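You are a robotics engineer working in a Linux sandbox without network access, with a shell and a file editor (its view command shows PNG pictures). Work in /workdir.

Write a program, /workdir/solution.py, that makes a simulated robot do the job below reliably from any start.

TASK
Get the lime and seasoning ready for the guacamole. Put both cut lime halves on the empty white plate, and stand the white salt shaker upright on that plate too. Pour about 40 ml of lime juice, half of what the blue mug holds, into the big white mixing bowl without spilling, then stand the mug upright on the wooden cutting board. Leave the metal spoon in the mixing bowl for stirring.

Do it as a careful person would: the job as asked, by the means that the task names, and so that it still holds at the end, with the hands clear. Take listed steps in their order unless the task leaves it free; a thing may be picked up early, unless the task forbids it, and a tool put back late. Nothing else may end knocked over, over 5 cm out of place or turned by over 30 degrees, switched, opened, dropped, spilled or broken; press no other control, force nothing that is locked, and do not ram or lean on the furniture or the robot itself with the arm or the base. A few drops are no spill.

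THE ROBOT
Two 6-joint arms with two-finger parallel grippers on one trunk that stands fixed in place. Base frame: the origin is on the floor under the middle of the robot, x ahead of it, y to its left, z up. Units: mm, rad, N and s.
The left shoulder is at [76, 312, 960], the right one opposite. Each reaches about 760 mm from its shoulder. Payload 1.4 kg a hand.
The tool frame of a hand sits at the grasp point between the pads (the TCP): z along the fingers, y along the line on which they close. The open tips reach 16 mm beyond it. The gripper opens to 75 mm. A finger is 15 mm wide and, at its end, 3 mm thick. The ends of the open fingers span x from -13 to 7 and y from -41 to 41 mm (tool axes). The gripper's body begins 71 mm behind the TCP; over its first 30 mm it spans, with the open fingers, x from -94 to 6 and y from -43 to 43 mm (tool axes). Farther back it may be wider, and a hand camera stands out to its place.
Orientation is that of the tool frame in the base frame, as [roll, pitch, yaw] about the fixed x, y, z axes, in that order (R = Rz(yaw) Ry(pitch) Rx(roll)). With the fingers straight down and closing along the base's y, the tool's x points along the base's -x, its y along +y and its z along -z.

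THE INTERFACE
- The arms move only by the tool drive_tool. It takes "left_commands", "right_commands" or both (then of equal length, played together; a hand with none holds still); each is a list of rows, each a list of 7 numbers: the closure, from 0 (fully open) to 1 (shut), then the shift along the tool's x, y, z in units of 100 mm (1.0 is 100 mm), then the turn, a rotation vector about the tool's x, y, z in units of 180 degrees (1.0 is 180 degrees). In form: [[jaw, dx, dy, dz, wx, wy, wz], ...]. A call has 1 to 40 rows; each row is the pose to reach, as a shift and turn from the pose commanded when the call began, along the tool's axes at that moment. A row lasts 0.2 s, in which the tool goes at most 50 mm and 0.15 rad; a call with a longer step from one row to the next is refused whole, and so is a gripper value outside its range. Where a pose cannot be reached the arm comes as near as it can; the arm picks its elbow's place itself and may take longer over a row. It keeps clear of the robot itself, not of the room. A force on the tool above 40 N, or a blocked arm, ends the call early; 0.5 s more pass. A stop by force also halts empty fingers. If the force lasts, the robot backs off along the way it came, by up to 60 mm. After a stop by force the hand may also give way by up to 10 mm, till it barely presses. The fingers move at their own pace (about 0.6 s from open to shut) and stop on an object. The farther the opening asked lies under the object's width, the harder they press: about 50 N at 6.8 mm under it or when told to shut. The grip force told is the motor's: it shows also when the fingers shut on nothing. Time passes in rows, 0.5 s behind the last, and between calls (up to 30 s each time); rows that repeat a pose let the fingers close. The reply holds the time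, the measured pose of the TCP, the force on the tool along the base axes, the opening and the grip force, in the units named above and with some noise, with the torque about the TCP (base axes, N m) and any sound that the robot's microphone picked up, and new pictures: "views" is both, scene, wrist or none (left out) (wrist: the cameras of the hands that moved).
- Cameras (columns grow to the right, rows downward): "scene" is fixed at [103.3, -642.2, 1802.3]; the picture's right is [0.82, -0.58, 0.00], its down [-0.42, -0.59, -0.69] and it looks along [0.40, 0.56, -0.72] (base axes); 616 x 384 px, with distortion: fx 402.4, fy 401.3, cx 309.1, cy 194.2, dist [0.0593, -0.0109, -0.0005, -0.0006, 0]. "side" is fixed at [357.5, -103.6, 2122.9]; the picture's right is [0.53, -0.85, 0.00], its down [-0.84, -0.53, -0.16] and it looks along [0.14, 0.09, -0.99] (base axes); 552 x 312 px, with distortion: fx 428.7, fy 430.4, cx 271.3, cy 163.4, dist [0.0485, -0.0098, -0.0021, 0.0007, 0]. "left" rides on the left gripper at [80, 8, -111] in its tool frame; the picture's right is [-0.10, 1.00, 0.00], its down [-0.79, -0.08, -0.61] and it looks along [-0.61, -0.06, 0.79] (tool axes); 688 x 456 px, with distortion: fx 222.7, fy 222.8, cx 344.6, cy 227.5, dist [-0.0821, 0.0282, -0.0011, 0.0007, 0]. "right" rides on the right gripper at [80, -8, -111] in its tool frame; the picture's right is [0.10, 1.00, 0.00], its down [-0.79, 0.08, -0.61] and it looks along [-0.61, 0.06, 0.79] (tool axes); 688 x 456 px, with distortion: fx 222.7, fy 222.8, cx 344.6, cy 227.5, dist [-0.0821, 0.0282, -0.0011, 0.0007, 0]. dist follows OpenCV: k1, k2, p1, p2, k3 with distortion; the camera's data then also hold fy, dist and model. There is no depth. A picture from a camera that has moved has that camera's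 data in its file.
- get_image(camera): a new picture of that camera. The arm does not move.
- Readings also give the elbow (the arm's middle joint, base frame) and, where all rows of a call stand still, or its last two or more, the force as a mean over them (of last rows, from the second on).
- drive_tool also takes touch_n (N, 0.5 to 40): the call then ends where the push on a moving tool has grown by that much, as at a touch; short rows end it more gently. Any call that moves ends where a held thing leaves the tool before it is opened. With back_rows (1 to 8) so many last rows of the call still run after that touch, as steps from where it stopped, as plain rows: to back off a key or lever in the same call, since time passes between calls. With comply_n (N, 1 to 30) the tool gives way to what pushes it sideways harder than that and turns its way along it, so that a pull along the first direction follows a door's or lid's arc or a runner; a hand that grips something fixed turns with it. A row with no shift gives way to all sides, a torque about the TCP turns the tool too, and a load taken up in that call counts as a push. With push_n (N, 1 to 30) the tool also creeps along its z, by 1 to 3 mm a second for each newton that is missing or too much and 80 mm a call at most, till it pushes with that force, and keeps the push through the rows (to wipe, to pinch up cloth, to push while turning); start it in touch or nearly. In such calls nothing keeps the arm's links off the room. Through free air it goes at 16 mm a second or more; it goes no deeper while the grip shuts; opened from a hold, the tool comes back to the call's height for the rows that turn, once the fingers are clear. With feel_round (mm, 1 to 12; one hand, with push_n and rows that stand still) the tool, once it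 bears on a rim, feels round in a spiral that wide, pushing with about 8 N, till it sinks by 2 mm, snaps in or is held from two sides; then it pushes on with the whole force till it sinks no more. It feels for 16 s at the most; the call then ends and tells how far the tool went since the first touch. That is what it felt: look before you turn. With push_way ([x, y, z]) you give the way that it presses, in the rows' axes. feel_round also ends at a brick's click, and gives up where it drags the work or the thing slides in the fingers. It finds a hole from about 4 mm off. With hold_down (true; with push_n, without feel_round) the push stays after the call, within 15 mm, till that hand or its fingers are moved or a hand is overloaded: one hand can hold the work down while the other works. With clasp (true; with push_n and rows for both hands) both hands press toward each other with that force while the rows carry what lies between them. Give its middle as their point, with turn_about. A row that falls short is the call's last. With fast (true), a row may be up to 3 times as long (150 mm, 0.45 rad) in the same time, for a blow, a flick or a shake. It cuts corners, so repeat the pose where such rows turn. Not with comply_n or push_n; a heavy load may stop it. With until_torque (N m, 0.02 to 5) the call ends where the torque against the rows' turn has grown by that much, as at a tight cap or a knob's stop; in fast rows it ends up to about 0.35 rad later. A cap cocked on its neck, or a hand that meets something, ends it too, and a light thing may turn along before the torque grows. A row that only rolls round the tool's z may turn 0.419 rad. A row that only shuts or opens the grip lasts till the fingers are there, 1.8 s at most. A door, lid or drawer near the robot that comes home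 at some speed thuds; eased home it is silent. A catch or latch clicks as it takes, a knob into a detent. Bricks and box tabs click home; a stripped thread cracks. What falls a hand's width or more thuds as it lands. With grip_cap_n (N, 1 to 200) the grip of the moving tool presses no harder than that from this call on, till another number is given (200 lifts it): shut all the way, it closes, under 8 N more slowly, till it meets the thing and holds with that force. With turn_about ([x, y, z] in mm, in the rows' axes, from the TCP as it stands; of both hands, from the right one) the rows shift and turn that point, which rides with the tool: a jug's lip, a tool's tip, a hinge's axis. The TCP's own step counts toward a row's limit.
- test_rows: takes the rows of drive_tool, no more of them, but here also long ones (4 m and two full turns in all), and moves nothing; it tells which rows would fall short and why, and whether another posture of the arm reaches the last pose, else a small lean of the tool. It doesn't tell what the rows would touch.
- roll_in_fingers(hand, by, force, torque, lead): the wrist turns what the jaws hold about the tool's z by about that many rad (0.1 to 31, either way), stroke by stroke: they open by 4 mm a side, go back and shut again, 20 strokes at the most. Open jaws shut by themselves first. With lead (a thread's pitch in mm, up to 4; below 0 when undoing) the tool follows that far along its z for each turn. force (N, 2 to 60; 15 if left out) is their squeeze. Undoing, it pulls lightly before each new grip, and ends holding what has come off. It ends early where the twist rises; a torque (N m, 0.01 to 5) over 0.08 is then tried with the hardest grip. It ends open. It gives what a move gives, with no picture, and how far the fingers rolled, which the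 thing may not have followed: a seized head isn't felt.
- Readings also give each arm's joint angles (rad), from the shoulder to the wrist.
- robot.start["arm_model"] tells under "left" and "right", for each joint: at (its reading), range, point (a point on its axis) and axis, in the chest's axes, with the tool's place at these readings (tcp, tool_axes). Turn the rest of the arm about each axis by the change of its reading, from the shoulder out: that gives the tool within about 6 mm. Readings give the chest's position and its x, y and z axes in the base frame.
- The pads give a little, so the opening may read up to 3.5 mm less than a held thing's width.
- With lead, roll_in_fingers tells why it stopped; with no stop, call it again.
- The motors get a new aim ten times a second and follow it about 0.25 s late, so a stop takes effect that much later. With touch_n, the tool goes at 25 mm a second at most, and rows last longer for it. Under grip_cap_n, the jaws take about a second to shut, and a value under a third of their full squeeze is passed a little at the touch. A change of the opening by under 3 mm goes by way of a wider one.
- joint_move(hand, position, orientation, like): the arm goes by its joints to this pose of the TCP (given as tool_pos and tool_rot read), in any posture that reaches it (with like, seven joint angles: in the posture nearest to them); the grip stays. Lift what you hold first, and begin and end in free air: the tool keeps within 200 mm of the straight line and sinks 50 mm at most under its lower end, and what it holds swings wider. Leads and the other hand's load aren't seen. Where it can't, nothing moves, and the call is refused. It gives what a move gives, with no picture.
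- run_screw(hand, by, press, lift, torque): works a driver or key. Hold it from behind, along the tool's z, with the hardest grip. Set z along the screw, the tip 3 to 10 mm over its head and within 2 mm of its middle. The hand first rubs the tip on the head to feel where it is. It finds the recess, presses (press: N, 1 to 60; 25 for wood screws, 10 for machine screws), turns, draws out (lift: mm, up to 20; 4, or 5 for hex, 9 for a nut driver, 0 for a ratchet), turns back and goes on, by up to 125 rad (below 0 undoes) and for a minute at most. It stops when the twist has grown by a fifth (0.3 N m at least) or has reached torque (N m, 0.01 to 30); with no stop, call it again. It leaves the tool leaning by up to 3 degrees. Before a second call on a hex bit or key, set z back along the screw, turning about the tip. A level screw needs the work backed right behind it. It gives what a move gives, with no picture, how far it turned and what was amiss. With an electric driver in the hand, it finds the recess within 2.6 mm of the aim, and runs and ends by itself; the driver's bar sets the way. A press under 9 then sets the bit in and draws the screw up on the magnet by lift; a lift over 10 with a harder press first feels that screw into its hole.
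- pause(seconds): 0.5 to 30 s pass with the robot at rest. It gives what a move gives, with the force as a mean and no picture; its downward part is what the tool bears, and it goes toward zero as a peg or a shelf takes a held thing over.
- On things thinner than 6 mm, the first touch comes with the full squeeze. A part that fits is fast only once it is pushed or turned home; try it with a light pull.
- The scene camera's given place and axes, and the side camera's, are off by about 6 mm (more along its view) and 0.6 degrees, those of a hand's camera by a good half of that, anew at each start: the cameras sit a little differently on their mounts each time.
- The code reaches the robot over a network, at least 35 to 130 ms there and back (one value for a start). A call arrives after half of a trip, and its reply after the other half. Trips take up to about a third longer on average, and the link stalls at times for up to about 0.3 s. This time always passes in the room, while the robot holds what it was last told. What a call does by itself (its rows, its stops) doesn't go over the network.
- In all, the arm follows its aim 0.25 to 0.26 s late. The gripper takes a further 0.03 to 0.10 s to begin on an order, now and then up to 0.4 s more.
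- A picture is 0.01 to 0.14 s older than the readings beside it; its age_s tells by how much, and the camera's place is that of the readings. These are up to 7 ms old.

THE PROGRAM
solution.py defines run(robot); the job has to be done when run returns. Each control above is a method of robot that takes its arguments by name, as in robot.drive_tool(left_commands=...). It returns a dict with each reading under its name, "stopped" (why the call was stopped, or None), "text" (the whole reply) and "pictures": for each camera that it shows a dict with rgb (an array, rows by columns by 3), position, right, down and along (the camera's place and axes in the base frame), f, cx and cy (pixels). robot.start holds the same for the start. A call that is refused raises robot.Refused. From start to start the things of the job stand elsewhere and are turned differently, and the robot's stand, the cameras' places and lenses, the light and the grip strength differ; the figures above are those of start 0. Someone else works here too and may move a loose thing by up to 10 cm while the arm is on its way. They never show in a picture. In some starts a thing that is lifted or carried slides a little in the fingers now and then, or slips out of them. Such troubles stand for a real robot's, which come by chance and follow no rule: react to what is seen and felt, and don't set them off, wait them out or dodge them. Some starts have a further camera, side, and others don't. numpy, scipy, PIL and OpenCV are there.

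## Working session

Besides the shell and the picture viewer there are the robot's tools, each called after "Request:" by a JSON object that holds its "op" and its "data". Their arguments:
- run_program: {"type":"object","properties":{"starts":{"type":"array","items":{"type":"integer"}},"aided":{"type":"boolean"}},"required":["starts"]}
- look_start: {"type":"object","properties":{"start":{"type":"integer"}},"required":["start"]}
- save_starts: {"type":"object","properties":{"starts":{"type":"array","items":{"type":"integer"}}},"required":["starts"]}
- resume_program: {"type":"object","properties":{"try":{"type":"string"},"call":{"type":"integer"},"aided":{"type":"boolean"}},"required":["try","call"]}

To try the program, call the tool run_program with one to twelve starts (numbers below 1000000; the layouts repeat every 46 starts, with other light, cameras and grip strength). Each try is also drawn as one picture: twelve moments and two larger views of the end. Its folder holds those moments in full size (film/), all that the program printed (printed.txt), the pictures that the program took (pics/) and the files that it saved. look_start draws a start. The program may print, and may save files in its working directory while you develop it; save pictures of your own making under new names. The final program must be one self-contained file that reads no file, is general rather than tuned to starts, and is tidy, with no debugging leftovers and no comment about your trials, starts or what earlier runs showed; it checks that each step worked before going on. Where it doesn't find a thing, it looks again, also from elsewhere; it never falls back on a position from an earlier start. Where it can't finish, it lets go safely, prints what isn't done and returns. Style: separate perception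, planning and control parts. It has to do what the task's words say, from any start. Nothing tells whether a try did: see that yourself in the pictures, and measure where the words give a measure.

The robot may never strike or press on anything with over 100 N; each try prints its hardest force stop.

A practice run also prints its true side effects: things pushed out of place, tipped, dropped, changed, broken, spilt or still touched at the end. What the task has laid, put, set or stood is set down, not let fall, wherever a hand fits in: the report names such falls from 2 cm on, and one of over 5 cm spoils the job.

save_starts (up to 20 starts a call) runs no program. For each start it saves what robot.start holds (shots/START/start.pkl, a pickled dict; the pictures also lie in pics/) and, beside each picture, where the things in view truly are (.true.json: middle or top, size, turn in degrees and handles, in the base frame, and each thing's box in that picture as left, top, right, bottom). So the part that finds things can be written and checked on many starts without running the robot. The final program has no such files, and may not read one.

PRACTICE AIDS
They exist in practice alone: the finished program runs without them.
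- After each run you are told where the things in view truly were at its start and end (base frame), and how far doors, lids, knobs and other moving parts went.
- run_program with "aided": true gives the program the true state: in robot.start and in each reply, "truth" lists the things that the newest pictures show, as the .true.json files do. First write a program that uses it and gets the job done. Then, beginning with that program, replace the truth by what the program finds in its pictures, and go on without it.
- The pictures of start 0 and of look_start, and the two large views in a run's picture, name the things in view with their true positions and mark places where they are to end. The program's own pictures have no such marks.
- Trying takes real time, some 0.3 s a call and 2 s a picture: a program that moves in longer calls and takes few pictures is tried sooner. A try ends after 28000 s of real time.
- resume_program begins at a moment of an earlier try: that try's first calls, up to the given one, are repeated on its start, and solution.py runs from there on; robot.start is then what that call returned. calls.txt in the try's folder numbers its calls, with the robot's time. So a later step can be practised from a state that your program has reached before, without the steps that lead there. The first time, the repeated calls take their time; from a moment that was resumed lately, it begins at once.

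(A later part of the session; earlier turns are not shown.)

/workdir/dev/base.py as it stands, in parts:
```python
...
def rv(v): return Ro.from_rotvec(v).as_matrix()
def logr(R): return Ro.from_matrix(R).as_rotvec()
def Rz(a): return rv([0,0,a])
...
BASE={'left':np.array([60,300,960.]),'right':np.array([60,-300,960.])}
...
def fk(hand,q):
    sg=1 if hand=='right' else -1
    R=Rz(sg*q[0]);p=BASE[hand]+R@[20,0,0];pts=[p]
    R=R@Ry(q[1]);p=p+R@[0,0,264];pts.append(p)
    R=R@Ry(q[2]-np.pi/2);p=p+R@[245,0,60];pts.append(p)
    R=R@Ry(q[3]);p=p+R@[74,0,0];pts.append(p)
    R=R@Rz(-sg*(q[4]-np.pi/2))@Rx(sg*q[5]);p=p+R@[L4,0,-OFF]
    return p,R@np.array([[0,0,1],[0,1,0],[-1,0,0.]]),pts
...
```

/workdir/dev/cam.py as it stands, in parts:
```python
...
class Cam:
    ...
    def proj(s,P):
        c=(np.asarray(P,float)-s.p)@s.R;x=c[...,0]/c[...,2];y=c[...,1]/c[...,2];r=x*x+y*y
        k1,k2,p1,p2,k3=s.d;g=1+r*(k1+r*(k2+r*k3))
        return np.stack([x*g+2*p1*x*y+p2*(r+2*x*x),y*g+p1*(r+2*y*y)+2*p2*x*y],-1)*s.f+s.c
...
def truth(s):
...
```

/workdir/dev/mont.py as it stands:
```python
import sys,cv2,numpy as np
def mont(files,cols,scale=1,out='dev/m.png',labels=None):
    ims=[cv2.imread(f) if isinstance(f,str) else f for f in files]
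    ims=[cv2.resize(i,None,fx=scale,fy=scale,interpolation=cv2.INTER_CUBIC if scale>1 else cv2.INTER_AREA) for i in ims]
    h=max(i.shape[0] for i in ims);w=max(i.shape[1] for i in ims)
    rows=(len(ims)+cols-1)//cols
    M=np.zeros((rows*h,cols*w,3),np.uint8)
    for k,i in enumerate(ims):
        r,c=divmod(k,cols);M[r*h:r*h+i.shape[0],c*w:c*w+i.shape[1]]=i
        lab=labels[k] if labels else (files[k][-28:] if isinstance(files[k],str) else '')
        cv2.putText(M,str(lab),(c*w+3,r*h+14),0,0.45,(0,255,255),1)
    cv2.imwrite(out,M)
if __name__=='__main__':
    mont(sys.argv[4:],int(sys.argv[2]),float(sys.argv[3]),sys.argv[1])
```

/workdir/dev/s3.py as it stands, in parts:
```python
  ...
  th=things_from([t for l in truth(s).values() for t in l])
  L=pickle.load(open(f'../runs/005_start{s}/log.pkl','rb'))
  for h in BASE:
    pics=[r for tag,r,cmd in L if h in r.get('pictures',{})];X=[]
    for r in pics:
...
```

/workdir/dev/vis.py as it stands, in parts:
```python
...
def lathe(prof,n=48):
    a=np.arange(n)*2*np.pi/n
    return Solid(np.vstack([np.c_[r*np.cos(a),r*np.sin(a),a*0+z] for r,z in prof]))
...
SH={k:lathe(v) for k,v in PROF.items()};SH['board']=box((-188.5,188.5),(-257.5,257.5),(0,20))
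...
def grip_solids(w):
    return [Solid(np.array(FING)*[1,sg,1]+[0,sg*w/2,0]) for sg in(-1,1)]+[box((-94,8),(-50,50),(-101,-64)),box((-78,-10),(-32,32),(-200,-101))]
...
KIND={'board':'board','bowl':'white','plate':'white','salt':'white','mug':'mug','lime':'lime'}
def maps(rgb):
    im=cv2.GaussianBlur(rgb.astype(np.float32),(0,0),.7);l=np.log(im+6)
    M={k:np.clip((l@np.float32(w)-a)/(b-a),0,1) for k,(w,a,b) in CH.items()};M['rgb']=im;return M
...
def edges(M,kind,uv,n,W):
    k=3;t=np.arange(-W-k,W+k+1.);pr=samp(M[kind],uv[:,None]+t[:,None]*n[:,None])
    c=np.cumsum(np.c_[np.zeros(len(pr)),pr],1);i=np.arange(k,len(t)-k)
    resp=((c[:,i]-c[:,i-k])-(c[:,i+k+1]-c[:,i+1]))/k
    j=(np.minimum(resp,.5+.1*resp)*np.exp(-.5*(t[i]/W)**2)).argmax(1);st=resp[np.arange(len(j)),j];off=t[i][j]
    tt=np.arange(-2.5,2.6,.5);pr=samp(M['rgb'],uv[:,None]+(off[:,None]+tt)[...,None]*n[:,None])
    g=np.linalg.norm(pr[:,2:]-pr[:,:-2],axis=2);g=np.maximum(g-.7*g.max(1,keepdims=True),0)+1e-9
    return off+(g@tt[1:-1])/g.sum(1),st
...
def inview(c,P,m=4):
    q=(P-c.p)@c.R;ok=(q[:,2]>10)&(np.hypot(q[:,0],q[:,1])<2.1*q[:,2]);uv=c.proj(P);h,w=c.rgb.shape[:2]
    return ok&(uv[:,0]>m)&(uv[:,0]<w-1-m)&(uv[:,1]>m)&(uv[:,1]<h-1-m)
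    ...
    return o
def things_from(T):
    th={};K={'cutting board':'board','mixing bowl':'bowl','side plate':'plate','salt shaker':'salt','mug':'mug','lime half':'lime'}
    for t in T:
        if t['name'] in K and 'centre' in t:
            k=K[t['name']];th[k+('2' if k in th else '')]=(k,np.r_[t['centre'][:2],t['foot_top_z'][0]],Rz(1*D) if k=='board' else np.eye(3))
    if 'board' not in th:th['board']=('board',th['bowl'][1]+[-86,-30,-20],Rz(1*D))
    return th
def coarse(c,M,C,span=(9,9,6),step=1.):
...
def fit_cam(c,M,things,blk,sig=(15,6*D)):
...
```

View /workdir/dev/m.png

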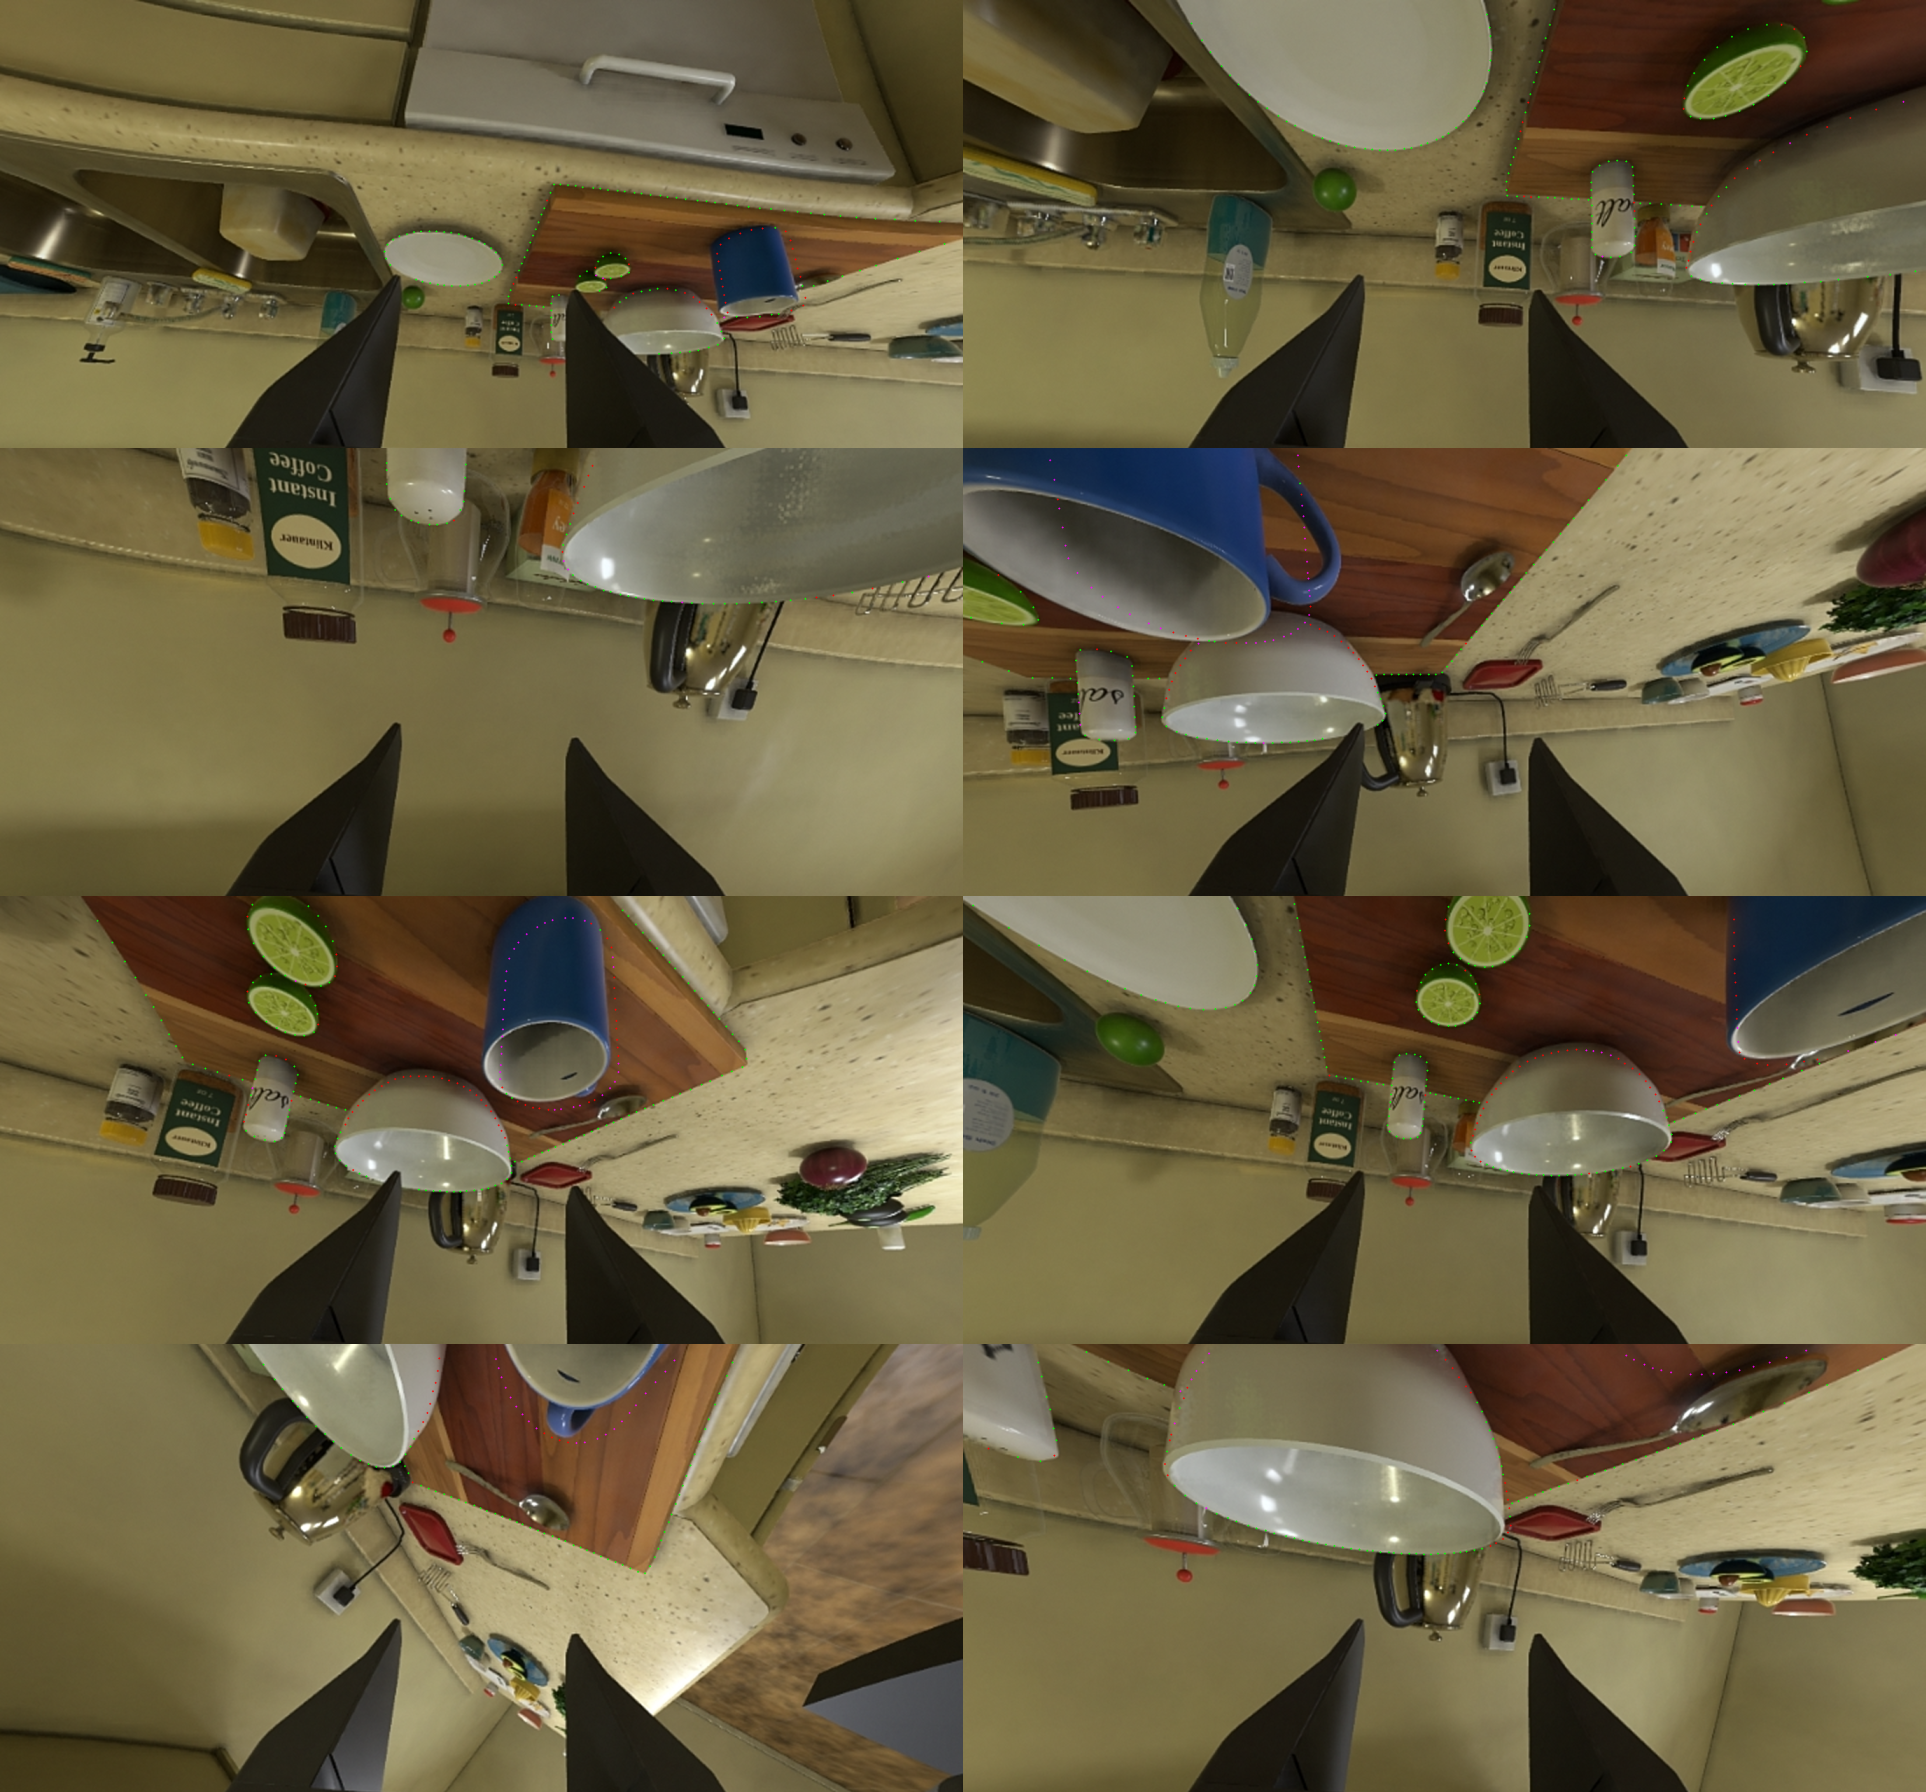

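```bash
cd /workdir/dev; rm -f m.png; python3 - <<'E'
s=open('vis.py').read()
s=s.replace("""Rz(1*D) if k=='board' else np.eye(3))
""","""Rz(1*D) if k=='board' else np.eye(3))
            if k=='mug':th[k][1][:2]-=19*np.array([np.cos(t['yaw']*D),np.sin(t['yaw']*D)])
""").replace("def things_from(T):","def things_from(T):\n    T=[dict(t,centre=[float(v) for v in t['centre']]) for t in T if 'centre' in t]")
open('vis.py','w').write(s)
E
cat > s4.py <<'E'
import vis,collections
from vis import *
from scipy.optimize import least_squares
out=pickle.load(open('s3.pkl','rb'));V=[]
for s in (0,9,15,36):
  th=things_from([t for l in truth(s).values() for t in l])
  L=pickle.load(open(f'../runs/005_start{s}/log.pkl','rb'))
  for h in BASE:
    pics=[r for tag,r,cmd in L if h in r.get('pictures',{})]
    for r,(q,p,R,pt,Rt,sd,qq,dbg,cp,cR) in zip(pics,out[s,h]):
        c=Cam(r['pictures'][h]);c.p,c.R=cp,cR;V.append((s,h,q,c,maps(c.rgb),th,Rt.T@(cp-pt),Rt.T@cR,grip_solids(r[h+'_width'])))
PROF['bowl']=[(55,0),(70,7),(83,20),(94,38),(103,60),(108,80),(110,94),(109,96)]
for it in range(3):
    for k in PROF:SH[k]=lathe(PROF[k])
    S=collections.defaultdict(list);res=[]
    for s,h,q,c,M,th,mp,mR,G in V:
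        blk=lambda c:[(g,c.p-c.R@mR.T@mp,c.R@mR.T,3) for g in G]
        dbg,sd,qq=fit_cam(c,M,th,blk);Rt=c.R@mR.T;res.append((s,h,q,c.p-Rt@mp,Rt,sd,qq))
        for name,P,uv,n,off,st,g in dbg:
            off,st=edges(M,KIND[th[name][0]],uv,n,6)
            gn=np.linalg.norm(g,axis=1);N=g/gn[:,None];k=(st>.15)&(gn>.6)
            S[th[name][0]].append(np.c_[np.hypot(N[:,0],N[:,1]),N[:,2],((P-th[name][1])*N).sum(1)+off/gn][k])
    print('quality',np.mean([r[-1] for r in res]))
    for k in PROF:
        A=np.vstack(S[k]);p0=np.array(PROF[k],float)
        def f(x):
            p=p0+x.reshape(-1,2);return np.r_[(A[:,:2]@p.T).max(1)-A[:,2],x*.5,(p[0,1])*30]
        x=least_squares(f,np.zeros(p0.size),loss='cauchy',f_scale=.7);PROF[k]=(p0+x.x.reshape(-1,2)).round(1).tolist();print(k,len(A),np.median(np.abs(x.fun)).round(2),PROF[k]) if it==2 else 0
pickle.dump((res,PROF),open('s4.pkl','wb'))
E
python3 s4.py; cat > s5.py <<'E'
from vis import *
from scipy.optimize import least_squares
res,PROF=pickle.load(open('s4.pkl','rb'))
for s in (0,9,15,36):
  for h in BASE:
    Z=[r for r in res if r[0]==s and r[1]==h and r[5][:3].max()<4]
    def f(x,raw=False):
        o=[]
        for _,_,q,pt,Rt,sd,qq in Z:
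            p,R,_=fk(h,q+x[:6]*D);o.append(np.r_[(p+x[6:9]-pt),logr(R@Rt.T)/D]/([1]*6 if raw else [1.5]*3+[.25]*3))
        return np.array(o) if raw else np.r_[np.ravel(o),x[:6]/4,x[6:]/3]
    x=least_squares(f,np.zeros(9),loss='soft_l1').x;print(s,h,len(Z),x,'res',np.sqrt((f(x,True)**2).mean(0)))
E
python3 s5.py
```

```text
quality 0.8248629904436473
quality 0.8784358689898023
quality 0.8880993158651758
bowl 2415 0.31 [[55.0, 0.0], [74.0, 4.5], [83.6, 19.3], [95.0, 38.0], [100.5, 48.4], [104.6, 63.8], [109.1, 95.5], [107.9, 96.5]]
plate 1276 0.2 [[52.5, 0.0], [99.2, 19.5], [97.4, 21.1]]
mug 1911 0.32 [[34.6, 0.0], [37.5, 3.3], [39.2, 93.9], [38.0, 95.8]]
salt 799 0.29 [[16.0, -0.0], [19.9, 2.1], [20.2, 84.3], [15.2, 90.0], [10.0, 90.4]]
lime 1519 0.31 [[7.4, 0.0], [15.9, 5.6], [21.3, 12.1], [23.5, 22.2], [24.5, 27.6]]
0 left 11 [-0.36  1.89 -2.21  4.11 -0.41  1.42  7.36  0.13  0.08] res [0.95 1.35 1.03 0.18 0.13 0.14]
0 right 10 [ 0.12 -0.16  0.56 -1.71 -0.26  0.05 -3.38 -1.42  0.16] res [0.81 1.43 1.12 0.27 0.18 0.24]
9 left 13 [-0.21  0.58 -0.67  2.54  0.63 -1.84  6.05 -4.75 -3.64] res [0.97 1.66 1.32 0.35 0.28 0.2 ]
9 right 12 [-0.1   0.3  -0.23  0.53 -0.34  0.04  1.49  0.52 -1.72] res [0.96 1.1  1.47 0.32 0.2  0.36]
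15 left 12 [-0.34  0.42  0.45  3.07 -0.    0.28 12.79 -0.32 -0.75] res [0.91 1.19 1.76 0.52 0.23 0.31]
15 right 10 [ -0.9    0.88  -1.2   -2.8   -2.59  -0.7  -15.76  -0.04  -0.82] res [1.95 1.36 1.87 0.41 0.28 0.23]
36 left 13 [ 0.16  0.94 -0.91  6.73  2.51  0.54 21.18 -7.95 -5.82] res [1.31 1.89 1.65 0.37 0.32 0.28]
36 right 8 [  0.65  -0.68   0.96  -3.51   1.61  -1.57 -11.04   1.8   -0.29] res [1.35 1.53 0.63 0.26 0.11 0.13]
```

```bash
cd /workdir/dev; cat > s5.py <<'E'
from vis import *
from scipy.optimize import least_squares
res,PROF=pickle.load(open('s4.pkl','rb'))
def tq(h,q):
    p,R,pts=fk(h,q);r=lambda a,b:np.hypot(*(a-b)[:2])*np.sign((a-b)[0])
    m=[(pts[1],1.5),(pts[2],.9),(p-R@[44,0,130],1.0)]
    return np.array([sum(w*r(a,pts[i]) for a,w in m[i:]) for i in range(3)])/1000*9.8
for name,sg in dict(base=(20,0,0,0),tool=(0,20,0,0),base_rot=(20,0,1,0),base_flex=(20,0,0,.3),all=(20,10,1,.3)).items():
 tot=[]
 for s in (0,9,15,36):
  for h in BASE:
    Z=[r for r in res if r[0]==s and r[1]==h and r[5][:3].max()<4];TQ=[tq(h,z[2]) for z in Z]
    def f(x,raw=False):
        o=[]
        for (_,_,q,pt,Rt,sd,qq),t in zip(Z,TQ):
            p,R,_=fk(h,q+x[:6]*D*[1,1,1,4,2,2]+np.r_[0,x[14:17]*sg[3]*t*D,0,0]);B=rv(np.r_[x[12:14],0]*sg[2]*D)
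            p=BASE[h]+B@(p-BASE[h]);R=B@R
            o.append(np.r_[(p+x[6:9]*sg[0]+R@x[9:12]*sg[1]-pt),logr(R@Rt.T)/D]/([1]*6 if raw else [1.]*3+[.2]*3))
        return np.array(o) if raw else np.r_[np.ravel(o),x]
    x=least_squares(f,np.zeros(17),loss='soft_l1').x;tot.append(f(x,True))
    if name in('base','all'):print(s,h,x[:6]*[1,1,1,4,2,2],x[6:9]*sg[0],x[9:12]*sg[1],x[12:14]*sg[2],x[14:]*sg[3])
 print(name,np.sqrt((np.vstack(tot)**2).mean(0)))
E
python3 s5.py
```

```text
0 left [-0.21  0.94 -0.48  3.32 -0.32  1.53] [9.91 0.44 0.91] [0. 0. 0.] [0. 0.] [0. 0. 0.]
0 right [ 0.15 -0.1   0.46 -1.68 -0.25  0.07] [-3.56 -1.65  0.05] [0. 0. 0.] [0. 0.] [0. 0. 0.]
9 left [-0.05  0.65 -1.52  3.3   0.75 -1.73] [ 7.81 -4.41 -6.54] [0. 0. 0.] [0. 0.] [0. 0. 0.]
9 right [-0.02  0.29 -0.5   0.79 -0.3   0.1 ] [ 2.26  0.15 -2.75] [0. 0. 0.] [0. 0.] [0. 0. 0.]
15 left [-0.2   0.41  0.02  3.5   0.08  0.4 ] [13.89  0.18 -2.44] [0. 0. 0.] [0. 0.] [0. 0. 0.]
15 right [-0.87  0.7  -0.63 -3.21 -2.57 -0.66] [-15.82  -0.35   0.49] [0. 0. 0.] [0. 0.] [0. 0. 0.]
36 left [ 0.15  1.   -1.47  7.21  2.5   0.54] [22.1  -8.04 -7.62] [0. 0. 0.] [0. 0.] [0. 0. 0.]
36 right [ 0.33  0.01  0.25 -3.5   1.37 -1.77] [-14.85   2.28   1.12] [0. 0. 0.] [0. 0.] [0. 0. 0.]
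base [1.19 1.34 1.49 0.36 0.23 0.25]
tool [2.3  4.35 2.39 0.36 0.24 0.25]
base_rot [1.19 1.29 0.95 0.2  0.18 0.26]
base_flex [1.2  1.29 1.32 0.37 0.19 0.25]
0 left [-0.2   0.51 -0.01  3.95 -0.52  1.77] [14.27  0.42 -5.28] [-0.91 -0.68 -2.  ] [ 0.06 -0.71] [ 0.06 -0.12  0.  ]
0 right [ 0.14  0.16  0.01 -1.61 -0.4   0.22] [-1.72 -3.42  0.23] [0.54 1.03 1.31] [-0.09 -0.61] [-0.    0.11  0.2 ]
9 left [ 0.12  0.47 -1.07  3.14  0.53 -1.26] [11.55 -3.74 -9.41] [-1.09  1.27 -2.15] [ 0.19 -0.87] [0.03 0.04 0.11]
9 right [-0.08  0.46 -0.57  0.77 -0.49  0.2 ] [ 4.7  -1.04 -5.09] [-0.56  0.87 -1.23] [-0.09 -0.72] [0.02 0.07 0.17]
15 left [-0.07  0.78  0.12  3.33  0.12  0.54] [18.05  0.01 -2.06] [ 1.89  0.08 -0.46] [-0.22 -1.17] [0.04 0.12 0.13]
15 right [-0.88  0.47  0.51 -3.82 -3.07 -0.17] [-11.31  -3.23   0.35] [ 0.18  0.54 -1.41] [-0.47 -0.94] [0.02 0.02 0.1 ]
36 left [-0.07  1.01  0.01  6.54  2.11  0.53] [ 25.38  -5.21 -11.61] [-0.42 -2.17 -6.45] [ 0.39 -0.52] [ 0.02 -0.13  0.15]
36 right [ 0.22 -0.15 -0.07 -3.69  1.18 -1.7 ] [-14.69  -0.29  -0.38] [-2.65  2.01  0.74] [-0.26  0.06] [-0.03  0.13  0.15]
all [0.97 1.18 0.79 0.2  0.16 0.25]
```

```bash
cd /workdir; mkdir -p src
cat > src/a_geometry.py <<'E'
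"""Lime halves and salt onto the plate, half the mug's juice and the spoon into the bowl.

Parts: geometry, perception, planning, control, the job. Units are mm, rad and N.
Poses are 4 x 4 matrices in the base frame. A thing's frame sits in the middle of its foot.
"""
import itertools
from dataclasses import dataclass

import cv2
import numpy as np
from scipy.spatial import ConvexHull
from scipy.spatial.transform import Rotation

# ======================================================================================
# GEOMETRY: poses, the arms' kinematics and the shapes of the hand and of the things
# ======================================================================================

DEG = np.pi / 180
UP = np.array([0.0, 0.0, 1.0])


class Trouble(Exception):
    """A step didn't work; the message says what was seen."""


def unit(v):
    v = np.asarray(v, float)
    return v / np.maximum(np.linalg.norm(v, axis=-1, keepdims=True), 1e-12)


def wrap(angle):
    return (angle + np.pi) % (2 * np.pi) - np.pi


def bearing(v):
    return np.arctan2(v[..., 1], v[..., 0])


def level(angle):
    """The level unit vector with this bearing."""
    angle = np.asarray(angle, float)
    return np.stack([np.cos(angle), np.sin(angle), 0 * angle], -1)


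def shift(v):
    v = np.asarray(v, float)
    pose = np.tile(np.eye(4), v.shape[:-1] + (1, 1))
    pose[..., :3, 3] = v
    return pose


def spin(axis, angle):
    """The turn about axis 0, 1 or 2 by an angle, or by each of many."""
    angle = np.asarray(angle, float)
    i, j = (axis + 1) % 3, (axis + 2) % 3
    pose = np.tile(np.eye(4), angle.shape + (1, 1))
    pose[..., i, i] = pose[..., j, j] = np.cos(angle)
    pose[..., j, i] = np.sin(angle)
    pose[..., i, j] = -np.sin(angle)
    return pose


def nudged(pose, twist):
    """The pose shifted by twist[:3] and turned about its own origin by twist[3:]."""
    out = pose.copy()
    out[:3, :3] = cv2.Rodrigues(np.array(twist[3:], float))[0] @ pose[:3, :3]
    out[:3, 3] += twist[:3]
    return out


def twist_between(a, b):
    """The twist that nudges pose a into pose b."""
    turn = Rotation.from_matrix(b[:3, :3] @ a[:3, :3].T).as_rotvec()
    return np.r_[b[:3, 3] - a[:3, 3], turn]


def inverse(pose):
    return np.linalg.inv(pose)


def carry(pose, points):
    """Points of a frame, in the frame that its pose (or each of many) is given in."""
    return np.asarray(points, float) @ np.swapaxes(pose[..., :3, :3], -1, -2) + pose[..., None, :3, 3]


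def tilt_of(pose):
    return np.arccos(np.clip(pose[..., 2, 2], -1, 1))


def hand_pose(place, heading, pitch, lean=0.0):
    """Fingers pitched from straight down toward the heading, then leant about it."""
    down = np.diag([-1.0, 1.0, -1.0, 1.0])
    return shift(place) @ spin(2, heading) @ spin(0, lean) @ spin(1, -np.asarray(pitch)) @ down


# ---- the arms ------------------------------------------------------------------------

HANDS = ("left", "right")
MIRROR = {"left": -1.0, "right": 1.0}
ARM_BASE = {"left": np.array([60.0, 300.0, 960.0]), "right": np.array([60.0, -300.0, 960.0])}
SHOULDER, UPPER_ARM, WRIST = 20.0, 264.0, 74.0
FOREARM = np.array([245.0, 0.0, 60.0])
FLANGE_TO_TOOL = np.array([[0, 0, 1, 166.3], [0, 1, 0, 0], [-1, 0, 0, -44.0], [0, 0, 0, 1]])
JOINT_LOW = np.array([-2.583, -1.536, 0.035, -1.536, 0.035, -2.059])
JOINT_HIGH = np.array([3.019, 2.059, 3.054, 1.536, 3.107, 2.059])
FULL_OPENING = 75.0


def arm_frames(hand, q):
    """Frames of upper arm, forearm, wrist and tool at the joint angles q[..., 6]."""
    q, side = np.asarray(q, float), MIRROR[hand]
    upper = shift(ARM_BASE[hand]) @ spin(2, side * q[..., 0]) @ shift([SHOULDER, 0, 0]) @ spin(1, q[..., 1])
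    fore = upper @ shift([0, 0, UPPER_ARM]) @ spin(1, q[..., 2] - np.pi / 2)
    wrist = fore @ shift(FOREARM) @ spin(1, q[..., 3])
    flange = wrist @ shift([WRIST, 0, 0]) @ spin(2, side * (np.pi / 2 - q[..., 4])) @ spin(0, side * q[..., 5])
    return upper, fore, wrist, flange @ FLANGE_TO_TOOL


def arm_angles(hand, tool):
    """Joint angles for a tool pose (or many), and the mm of reach that are left over."""
    side = MIRROR[hand]
    flange = tool @ inverse(FLANGE_TO_TOOL)
    centre, along, top = flange[..., :3, 3] - ARM_BASE[hand], flange[..., :3, 0], flange[..., :3, 2]
    heading = bearing(centre)
    ahead, across = level(heading), level(heading + np.pi / 2)
    rise = np.arctan2(along[..., 2], np.sum(along * ahead, -1))
    out = np.sum(centre * ahead, -1) - SHOULDER - WRIST * np.cos(rise)
    high = centre[..., 2] - WRIST * np.sin(rise)
    span, fore, crook = np.hypot(out, high), np.linalg.norm(FOREARM), np.arctan2(FOREARM[2], FOREARM[0])
    bend = np.arccos(np.clip((span**2 - UPPER_ARM**2 - fore**2) / (2 * UPPER_ARM * fore), -1, 1))
    lift = np.arctan2(high, out) + np.arctan2(fore * np.sin(bend), UPPER_ARM + fore * np.cos(bend))
    axis = UP * np.cos(rise)[..., None] - ahead * np.sin(rise)[..., None]
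    swing = np.arcsin(np.clip(np.sum(along * across, -1), -1, 1))
    roll = np.arctan2(np.sum(top * np.cross(along, axis), -1), np.sum(top * axis, -1))
    q = [side * heading, np.pi / 2 - lift, bend + crook, lift - bend - crook - rise,
         np.pi / 2 - side * swing, side * roll]
    return np.stack(q, -1), UPPER_ARM + fore - span


def beads(start, end, radius, gap=None):
    """Spheres (x, y, z, radius) along a line."""
    count = int(np.ceil(np.linalg.norm(np.subtract(end, start)) / (gap or radius))) + 1
    return np.c_[np.linspace(start, end, count), np.full(count, radius)]


def ring(radius, height, bead, count):
    return np.c_[radius * level(np.arange(count) * 2 * np.pi / count) + height * UP, np.full(count, bead)]


LINK_SPHERES = (
    beads((0, 0, 40), (0, 0, UPPER_ARM), 45.0, 56),
    beads((0, 0, 50), FOREARM, 42.0, 50),
    np.array([[40, 0, 0, 42], [WRIST, 0, 0, 38], [WRIST, 0, 50, 38], [35, 0, 50, 36.0]]),
)


def hand_spheres(hand, opening):
    """The hand as spheres in the tool frame: the body, the camera, and the fingers."""
    y = -8 * MIRROR[hand]
    body = [beads((-44, 0, -166), (-44, 0, -110), 33.0), beads((72, y, -125), (-15, 0, -145), 6.0, 14),
            np.array([[87.0, y, -120.0, 17.0]])]
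    body += [beads((x, -32, -84), (x, 32, -84), 18.0, 22) for x in (-8, -44, -80)]
    fingers = [beads((4.3, 1.6, 14.4), (-2.5, 1.6, 14.4), 1.7, 4), beads((3.5, 2.5, 7), (2, 4.3, -13), 3.2, 7),
               beads((-9, 2.5, 5), (-32, 6, -30), 4.5, 11), beads((-1, 8, -27), (-5, 14, -58), 9.0, 16),
               beads((-45, 9, -48), (-80, 11, -66), 11.0, 20)]
    fingers = np.vstack(fingers) + [0, opening / 2, 0, 0]
    return np.vstack(body + [fingers, fingers * [1, -1, 1, 1]])


def robot_spheres(hand, frames, opening, extra=np.zeros((0, 4))):
    """Centres [..., n, 3] and radii [n] of an arm's spheres, with extra ones on the tool."""
    sets = LINK_SPHERES + (np.vstack([hand_spheres(hand, opening), extra]),)
    centres = np.concatenate([carry(frame, s[:, :3]) for frame, s in zip(frames, sets)], -2)
    return centres, np.concatenate([s[:, 3] for s in sets])


class Solid:
    """A convex body that tells its outline and what it hides, as seen from an eye."""

    def __init__(self, points):
        hull = ConvexHull(points)
        face, k = np.nonzero(hull.neighbors > np.arange(len(hull.neighbors))[:, None])
        self.planes = hull.equations
        self.walls = np.unique(hull.equations.round(4), axis=0)
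        self.edge_faces = np.c_[face, hull.neighbors[face, k]]
        self.edges = hull.points[np.c_[hull.simplices[face, (k + 1) % 3], hull.simplices[face, (k + 2) % 3]]]
        self.middle = hull.points[hull.vertices].mean(0)
        self.radius = np.linalg.norm(hull.points - self.middle, axis=1).max()

    def outline(self, eye, gap):
        """Outline points, gap rad apart as seen, and their outward normals."""
        front = self.planes[:, :3] @ eye + self.planes[:, 3] > 0
        edges = self.edges[front[self.edge_faces[:, 0]] != front[self.edge_faces[:, 1]]]
        if not len(edges):
            return np.zeros((0, 3)), np.zeros((0, 3))
        cuts = np.ceil(np.linalg.norm(edges[:, 1] - edges[:, 0], axis=1) / 2).astype(int)
        edge = np.repeat(np.arange(len(edges)), cuts)
        step = (edges[edge, 1] - edges[edge, 0]) / cuts[edge, None]
        points = edges[edge, 0] + step * (np.arange(len(edge)) - (np.cumsum(cuts) - cuts)[edge] + 0.5)[:, None]
        rays = points - eye
        normals = np.cross(rays, step)
        seen_length = np.linalg.norm(normals, axis=1) / np.sum(rays**2, 1)
        normals = unit(normals * np.sign(np.sum((points - self.middle) * normals, 1))[:, None])
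        sight = unit(self.middle - eye)
        across = unit(np.cross(sight, [0.3, 0.5, 0.8]))
        order = np.argsort(np.arctan2(rays @ across, rays @ np.cross(sight, across)))
        way = np.cumsum(seen_length[order])
        keep = order[np.unique(np.searchsorted(way, np.arange(gap / 2, way[-1], gap)))]
        return points[keep], normals[keep]

    def hides(self, eye, points, grow):
        rays = points - eye
        nearest = np.clip(rays @ (self.middle - eye) / np.sum(rays**2, 1), 0, 1)
        hidden = np.linalg.norm(eye + rays * nearest[:, None] - self.middle, axis=1) < self.radius + 2 * grow
        rate = rays[hidden] @ self.walls[:, :3].T
        cut = (grow - self.walls[:, :3] @ eye - self.walls[:, 3]) / np.where(np.abs(rate) < 1e-9, 1e-9, rate)
        enter = np.where(rate < 0, cut, 0).max(1, initial=0)
        leave = np.where(rate >= 0, cut, 1).min(1, initial=1)
        hidden[hidden] = enter < leave
        return hidden


def lathe(profile):
    return Solid(np.vstack([ring(radius, height, 0, 40)[:, :3] for radius, height in profile]))


def block(*spans):
    return Solid(np.array(list(itertools.product(*spans)), float))


FINGER = np.array([(6, 0, 16), (6, 3, 16), (-4, 0, 16), (-4, 3, 16), (-50, 0, -48), (-50, 20, -48),
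                   (6, 0, -71), (6, 28, -57), (-90, 0, -71), (-90, 22, -71)], float)
FINGER_SOLIDS = {side: Solid(FINGER * [1, side, 1]) for side in (-1, 1)}
PALM_SOLIDS = (block((-94, 8), (-50, 50), (-101, -63)), block((-78, -10), (-32, 32), (-200, -101)))
FINGER_EDGES = (((6, 3.1, 16), (6, 8.6, -13)), ((6, 8.6, -13), (6, 25, -52)), ((-3.6, 0, 16), (-36.6, 0, -30)))

# ---- the things ----------------------------------------------------------------------

COUNTER_TOP, BOARD_THICKNESS, PLATE_FLOOR = 915.0, 20.0, 6.0
BOARD_TOP = COUNTER_TOP + BOARD_THICKNESS
BOARD_HALF = np.array([188.5, 257.5])
MUG_HEIGHT, MUG_WALL = 95.0, 37.0
BOWL_HEIGHT, BOWL_RADIUS = 96.0, 109.0
NO_SPHERES = np.zeros((0, 4))


@dataclass
class Shape:
    colour: str  # the colour map in which it stands out
    solids: tuple  # its convex parts, for outlines
    walls: tuple = ()  # (r0, z0, r1, z1, half thickness), turned about its z, for clearance
    knobs: np.ndarray = None  # spheres for the parts that aren't round
    spheres: np.ndarray = None  # all of it as spheres, for carrying


MUG_HANDLE = np.array([(44, 0, 82, 6), (55, 0, 82, 6), (65, 0, 76, 6), (71, 0, 65, 6), (72, 0, 53, 6),
                       (68, 0, 41, 6), (60, 0, 31, 6), (50, 0, 24, 6), (42, 0, 22, 6)], float)
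SPOON_SPHERES = np.vstack([beads((-92, 0, 3), (0, 0, 12), 4.0, 10), beads((8, 0, 13), (30, 0, 10), 4.0, 10),
                           beads((46, 8, 8), (80, 8, 8), 8.0, 12), beads((46, -8, 8), (80, -8, 8), 8.0, 12)])
SHAPES = {
    "board": Shape("wood", (block(BOARD_HALF[0] * np.array([-1, 1]), BOARD_HALF[1] * np.array([-1, 1]),
                                  (0, BOARD_THICKNESS)),)),
    "bowl": Shape("white", (lathe([(55, 0), (74, 4.5), (83.6, 19.3), (95, 38), (100.5, 48.4), (104.6, 63.8),
                                   (109.1, 95.5), (107.9, 96.5)]),),
                  walls=((0, 4, 68, 4, 4), (68, 4, 92, 38, 4), (92, 38, 102, 64, 4), (102, 64, 107, 93, 3))),
    "plate": Shape("white", (lathe([(52.5, 0), (99.2, 19.5), (97.4, 21.1)]),),
                   walls=((0, 3, 58, 3, 3), (58, 3, 98, 18, 3))),
    "mug": Shape("blue", (lathe([(34.6, 0), (37.5, 3.3), (39.2, 93.9), (38, 95.8)]),),
                 walls=((0, 3, 35, 3, 3), (35.5, 3, 37, 93, 2.2)), knobs=MUG_HANDLE,
                 spheres=np.vstack([ring(32, 6, 6, 16), ring(27, 35, 12, 10), ring(27, 62, 12, 10),
                                    ring(34, 90, 5, 18), MUG_HANDLE])),
    "salt": Shape("white", (lathe([(16, 0), (19.9, 2.1), (20.2, 84.3), (15.2, 90), (10, 90.4)]),),
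                  walls=((0, 20, 0, 71, 20), (16, 4, 16, 86, 4)),
                  spheres=np.vstack([beads((0, 0, 20), (0, 0, 71), 20.0), ring(16, 4, 4, 8)])),
    "lime": Shape("green", (lathe([(7.4, 0), (15.9, 5.6), (21.3, 12.1), (23.5, 22.2), (24.5, 27.6)]),),
                  walls=((0, 14, 10, 14, 13), (0, 24, 22, 24, 3.5)),
                  spheres=np.vstack([[(0, 0, 14, 14)], ring(18, 20, 7, 10)])),
}
E
cat > dev/t0.py <<'E'
exec(open('../src/a_geometry.py').read())
import base
rng=np.random.default_rng(0)
for h in HANDS:
    q=rng.uniform([-1,0,.5,-1,.5,-2],[1,1,2,1,2.6,2],(5,6));T=arm_frames(h,q)[3]
    print(np.abs(arm_angles(h,T)[0]-q).max(),np.abs(base.fk(h,q[0])[0]-T[0,:3,3]).max(),np.abs(base.fk(h,q[0])[1]-T[0,:3,:3]).max())
print(robot_spheres('left',arm_frames('left',q),40)[0].shape)
E
cd dev; python3 t0.py
cat > sp1.py <<'E'
from vis import *
from mont import mont
res,_=pickle.load(open('s4.pkl','rb'));out=pickle.load(open('s3.pkl','rb'))
ims=[];V=[]
for s in (0,9,15,36):
  t=truth(s)['spoon'][0];c0=np.array(t['centre']);Rs=Rz(t['yaw']*D);L=pickle.load(open(f'../runs/005_start{s}/log.pkl','rb'))
  for h in BASE:
    pics=[r for tag,r,cmd in L if h in r.get('pictures',{})];Z=[z for z in res if z[0]==s and z[1]==h]
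    for r,z,o in zip(pics,Z,out[s,h]):
        c=Cam(r['pictures'][h]);mp=o[4].T@(o[8]-o[3]);mR=o[4].T@o[9];c.p=z[3]+z[4]@mp;c.R=z[4]@mR
        E=c0+np.array([[-95,0,0],[95,0,0]])@Rs.T
        if inview(c,E).all() and c.proj(E)[:,1].max()<250:V.append((np.linalg.norm(c.p-c0),s,c,c0,Rs,np.array(t['handles'][0])))
V.sort(key=lambda v:v[0])
for d,s,c,c0,Rs,hd in V[:8]:
    X,Y=np.meshgrid(np.arange(-110,110,.25),np.arange(-35,35,.25));P=c0+np.stack([X,Y,X*0],-1)@Rs.T;uv=c.proj(P).astype(np.float32)
    im=cv2.remap(c.bgr,uv[...,0],uv[...,1],cv2.INTER_CUBIC)
    for x in range(-100,101,20):cv2.line(im,((x+110)*4,136),((x+110)*4,144),(0,255,255))
    ims.append((im,f"{s} eye {(Rs.T@(c.p-c0)).round()} handle {(Rs.T@(hd-c0)).round()}"))
mont([i[0] for i in ims],2,1,'m.png',[i[1] for i in ims])
E
python3 sp1.py
```

```text
2.220446049250313e-15 0.0 2.220446049250313e-16
1.9984014443252818e-15 2.842170943040401e-14 1.1102230246251565e-16
(5, 75, 3)
```

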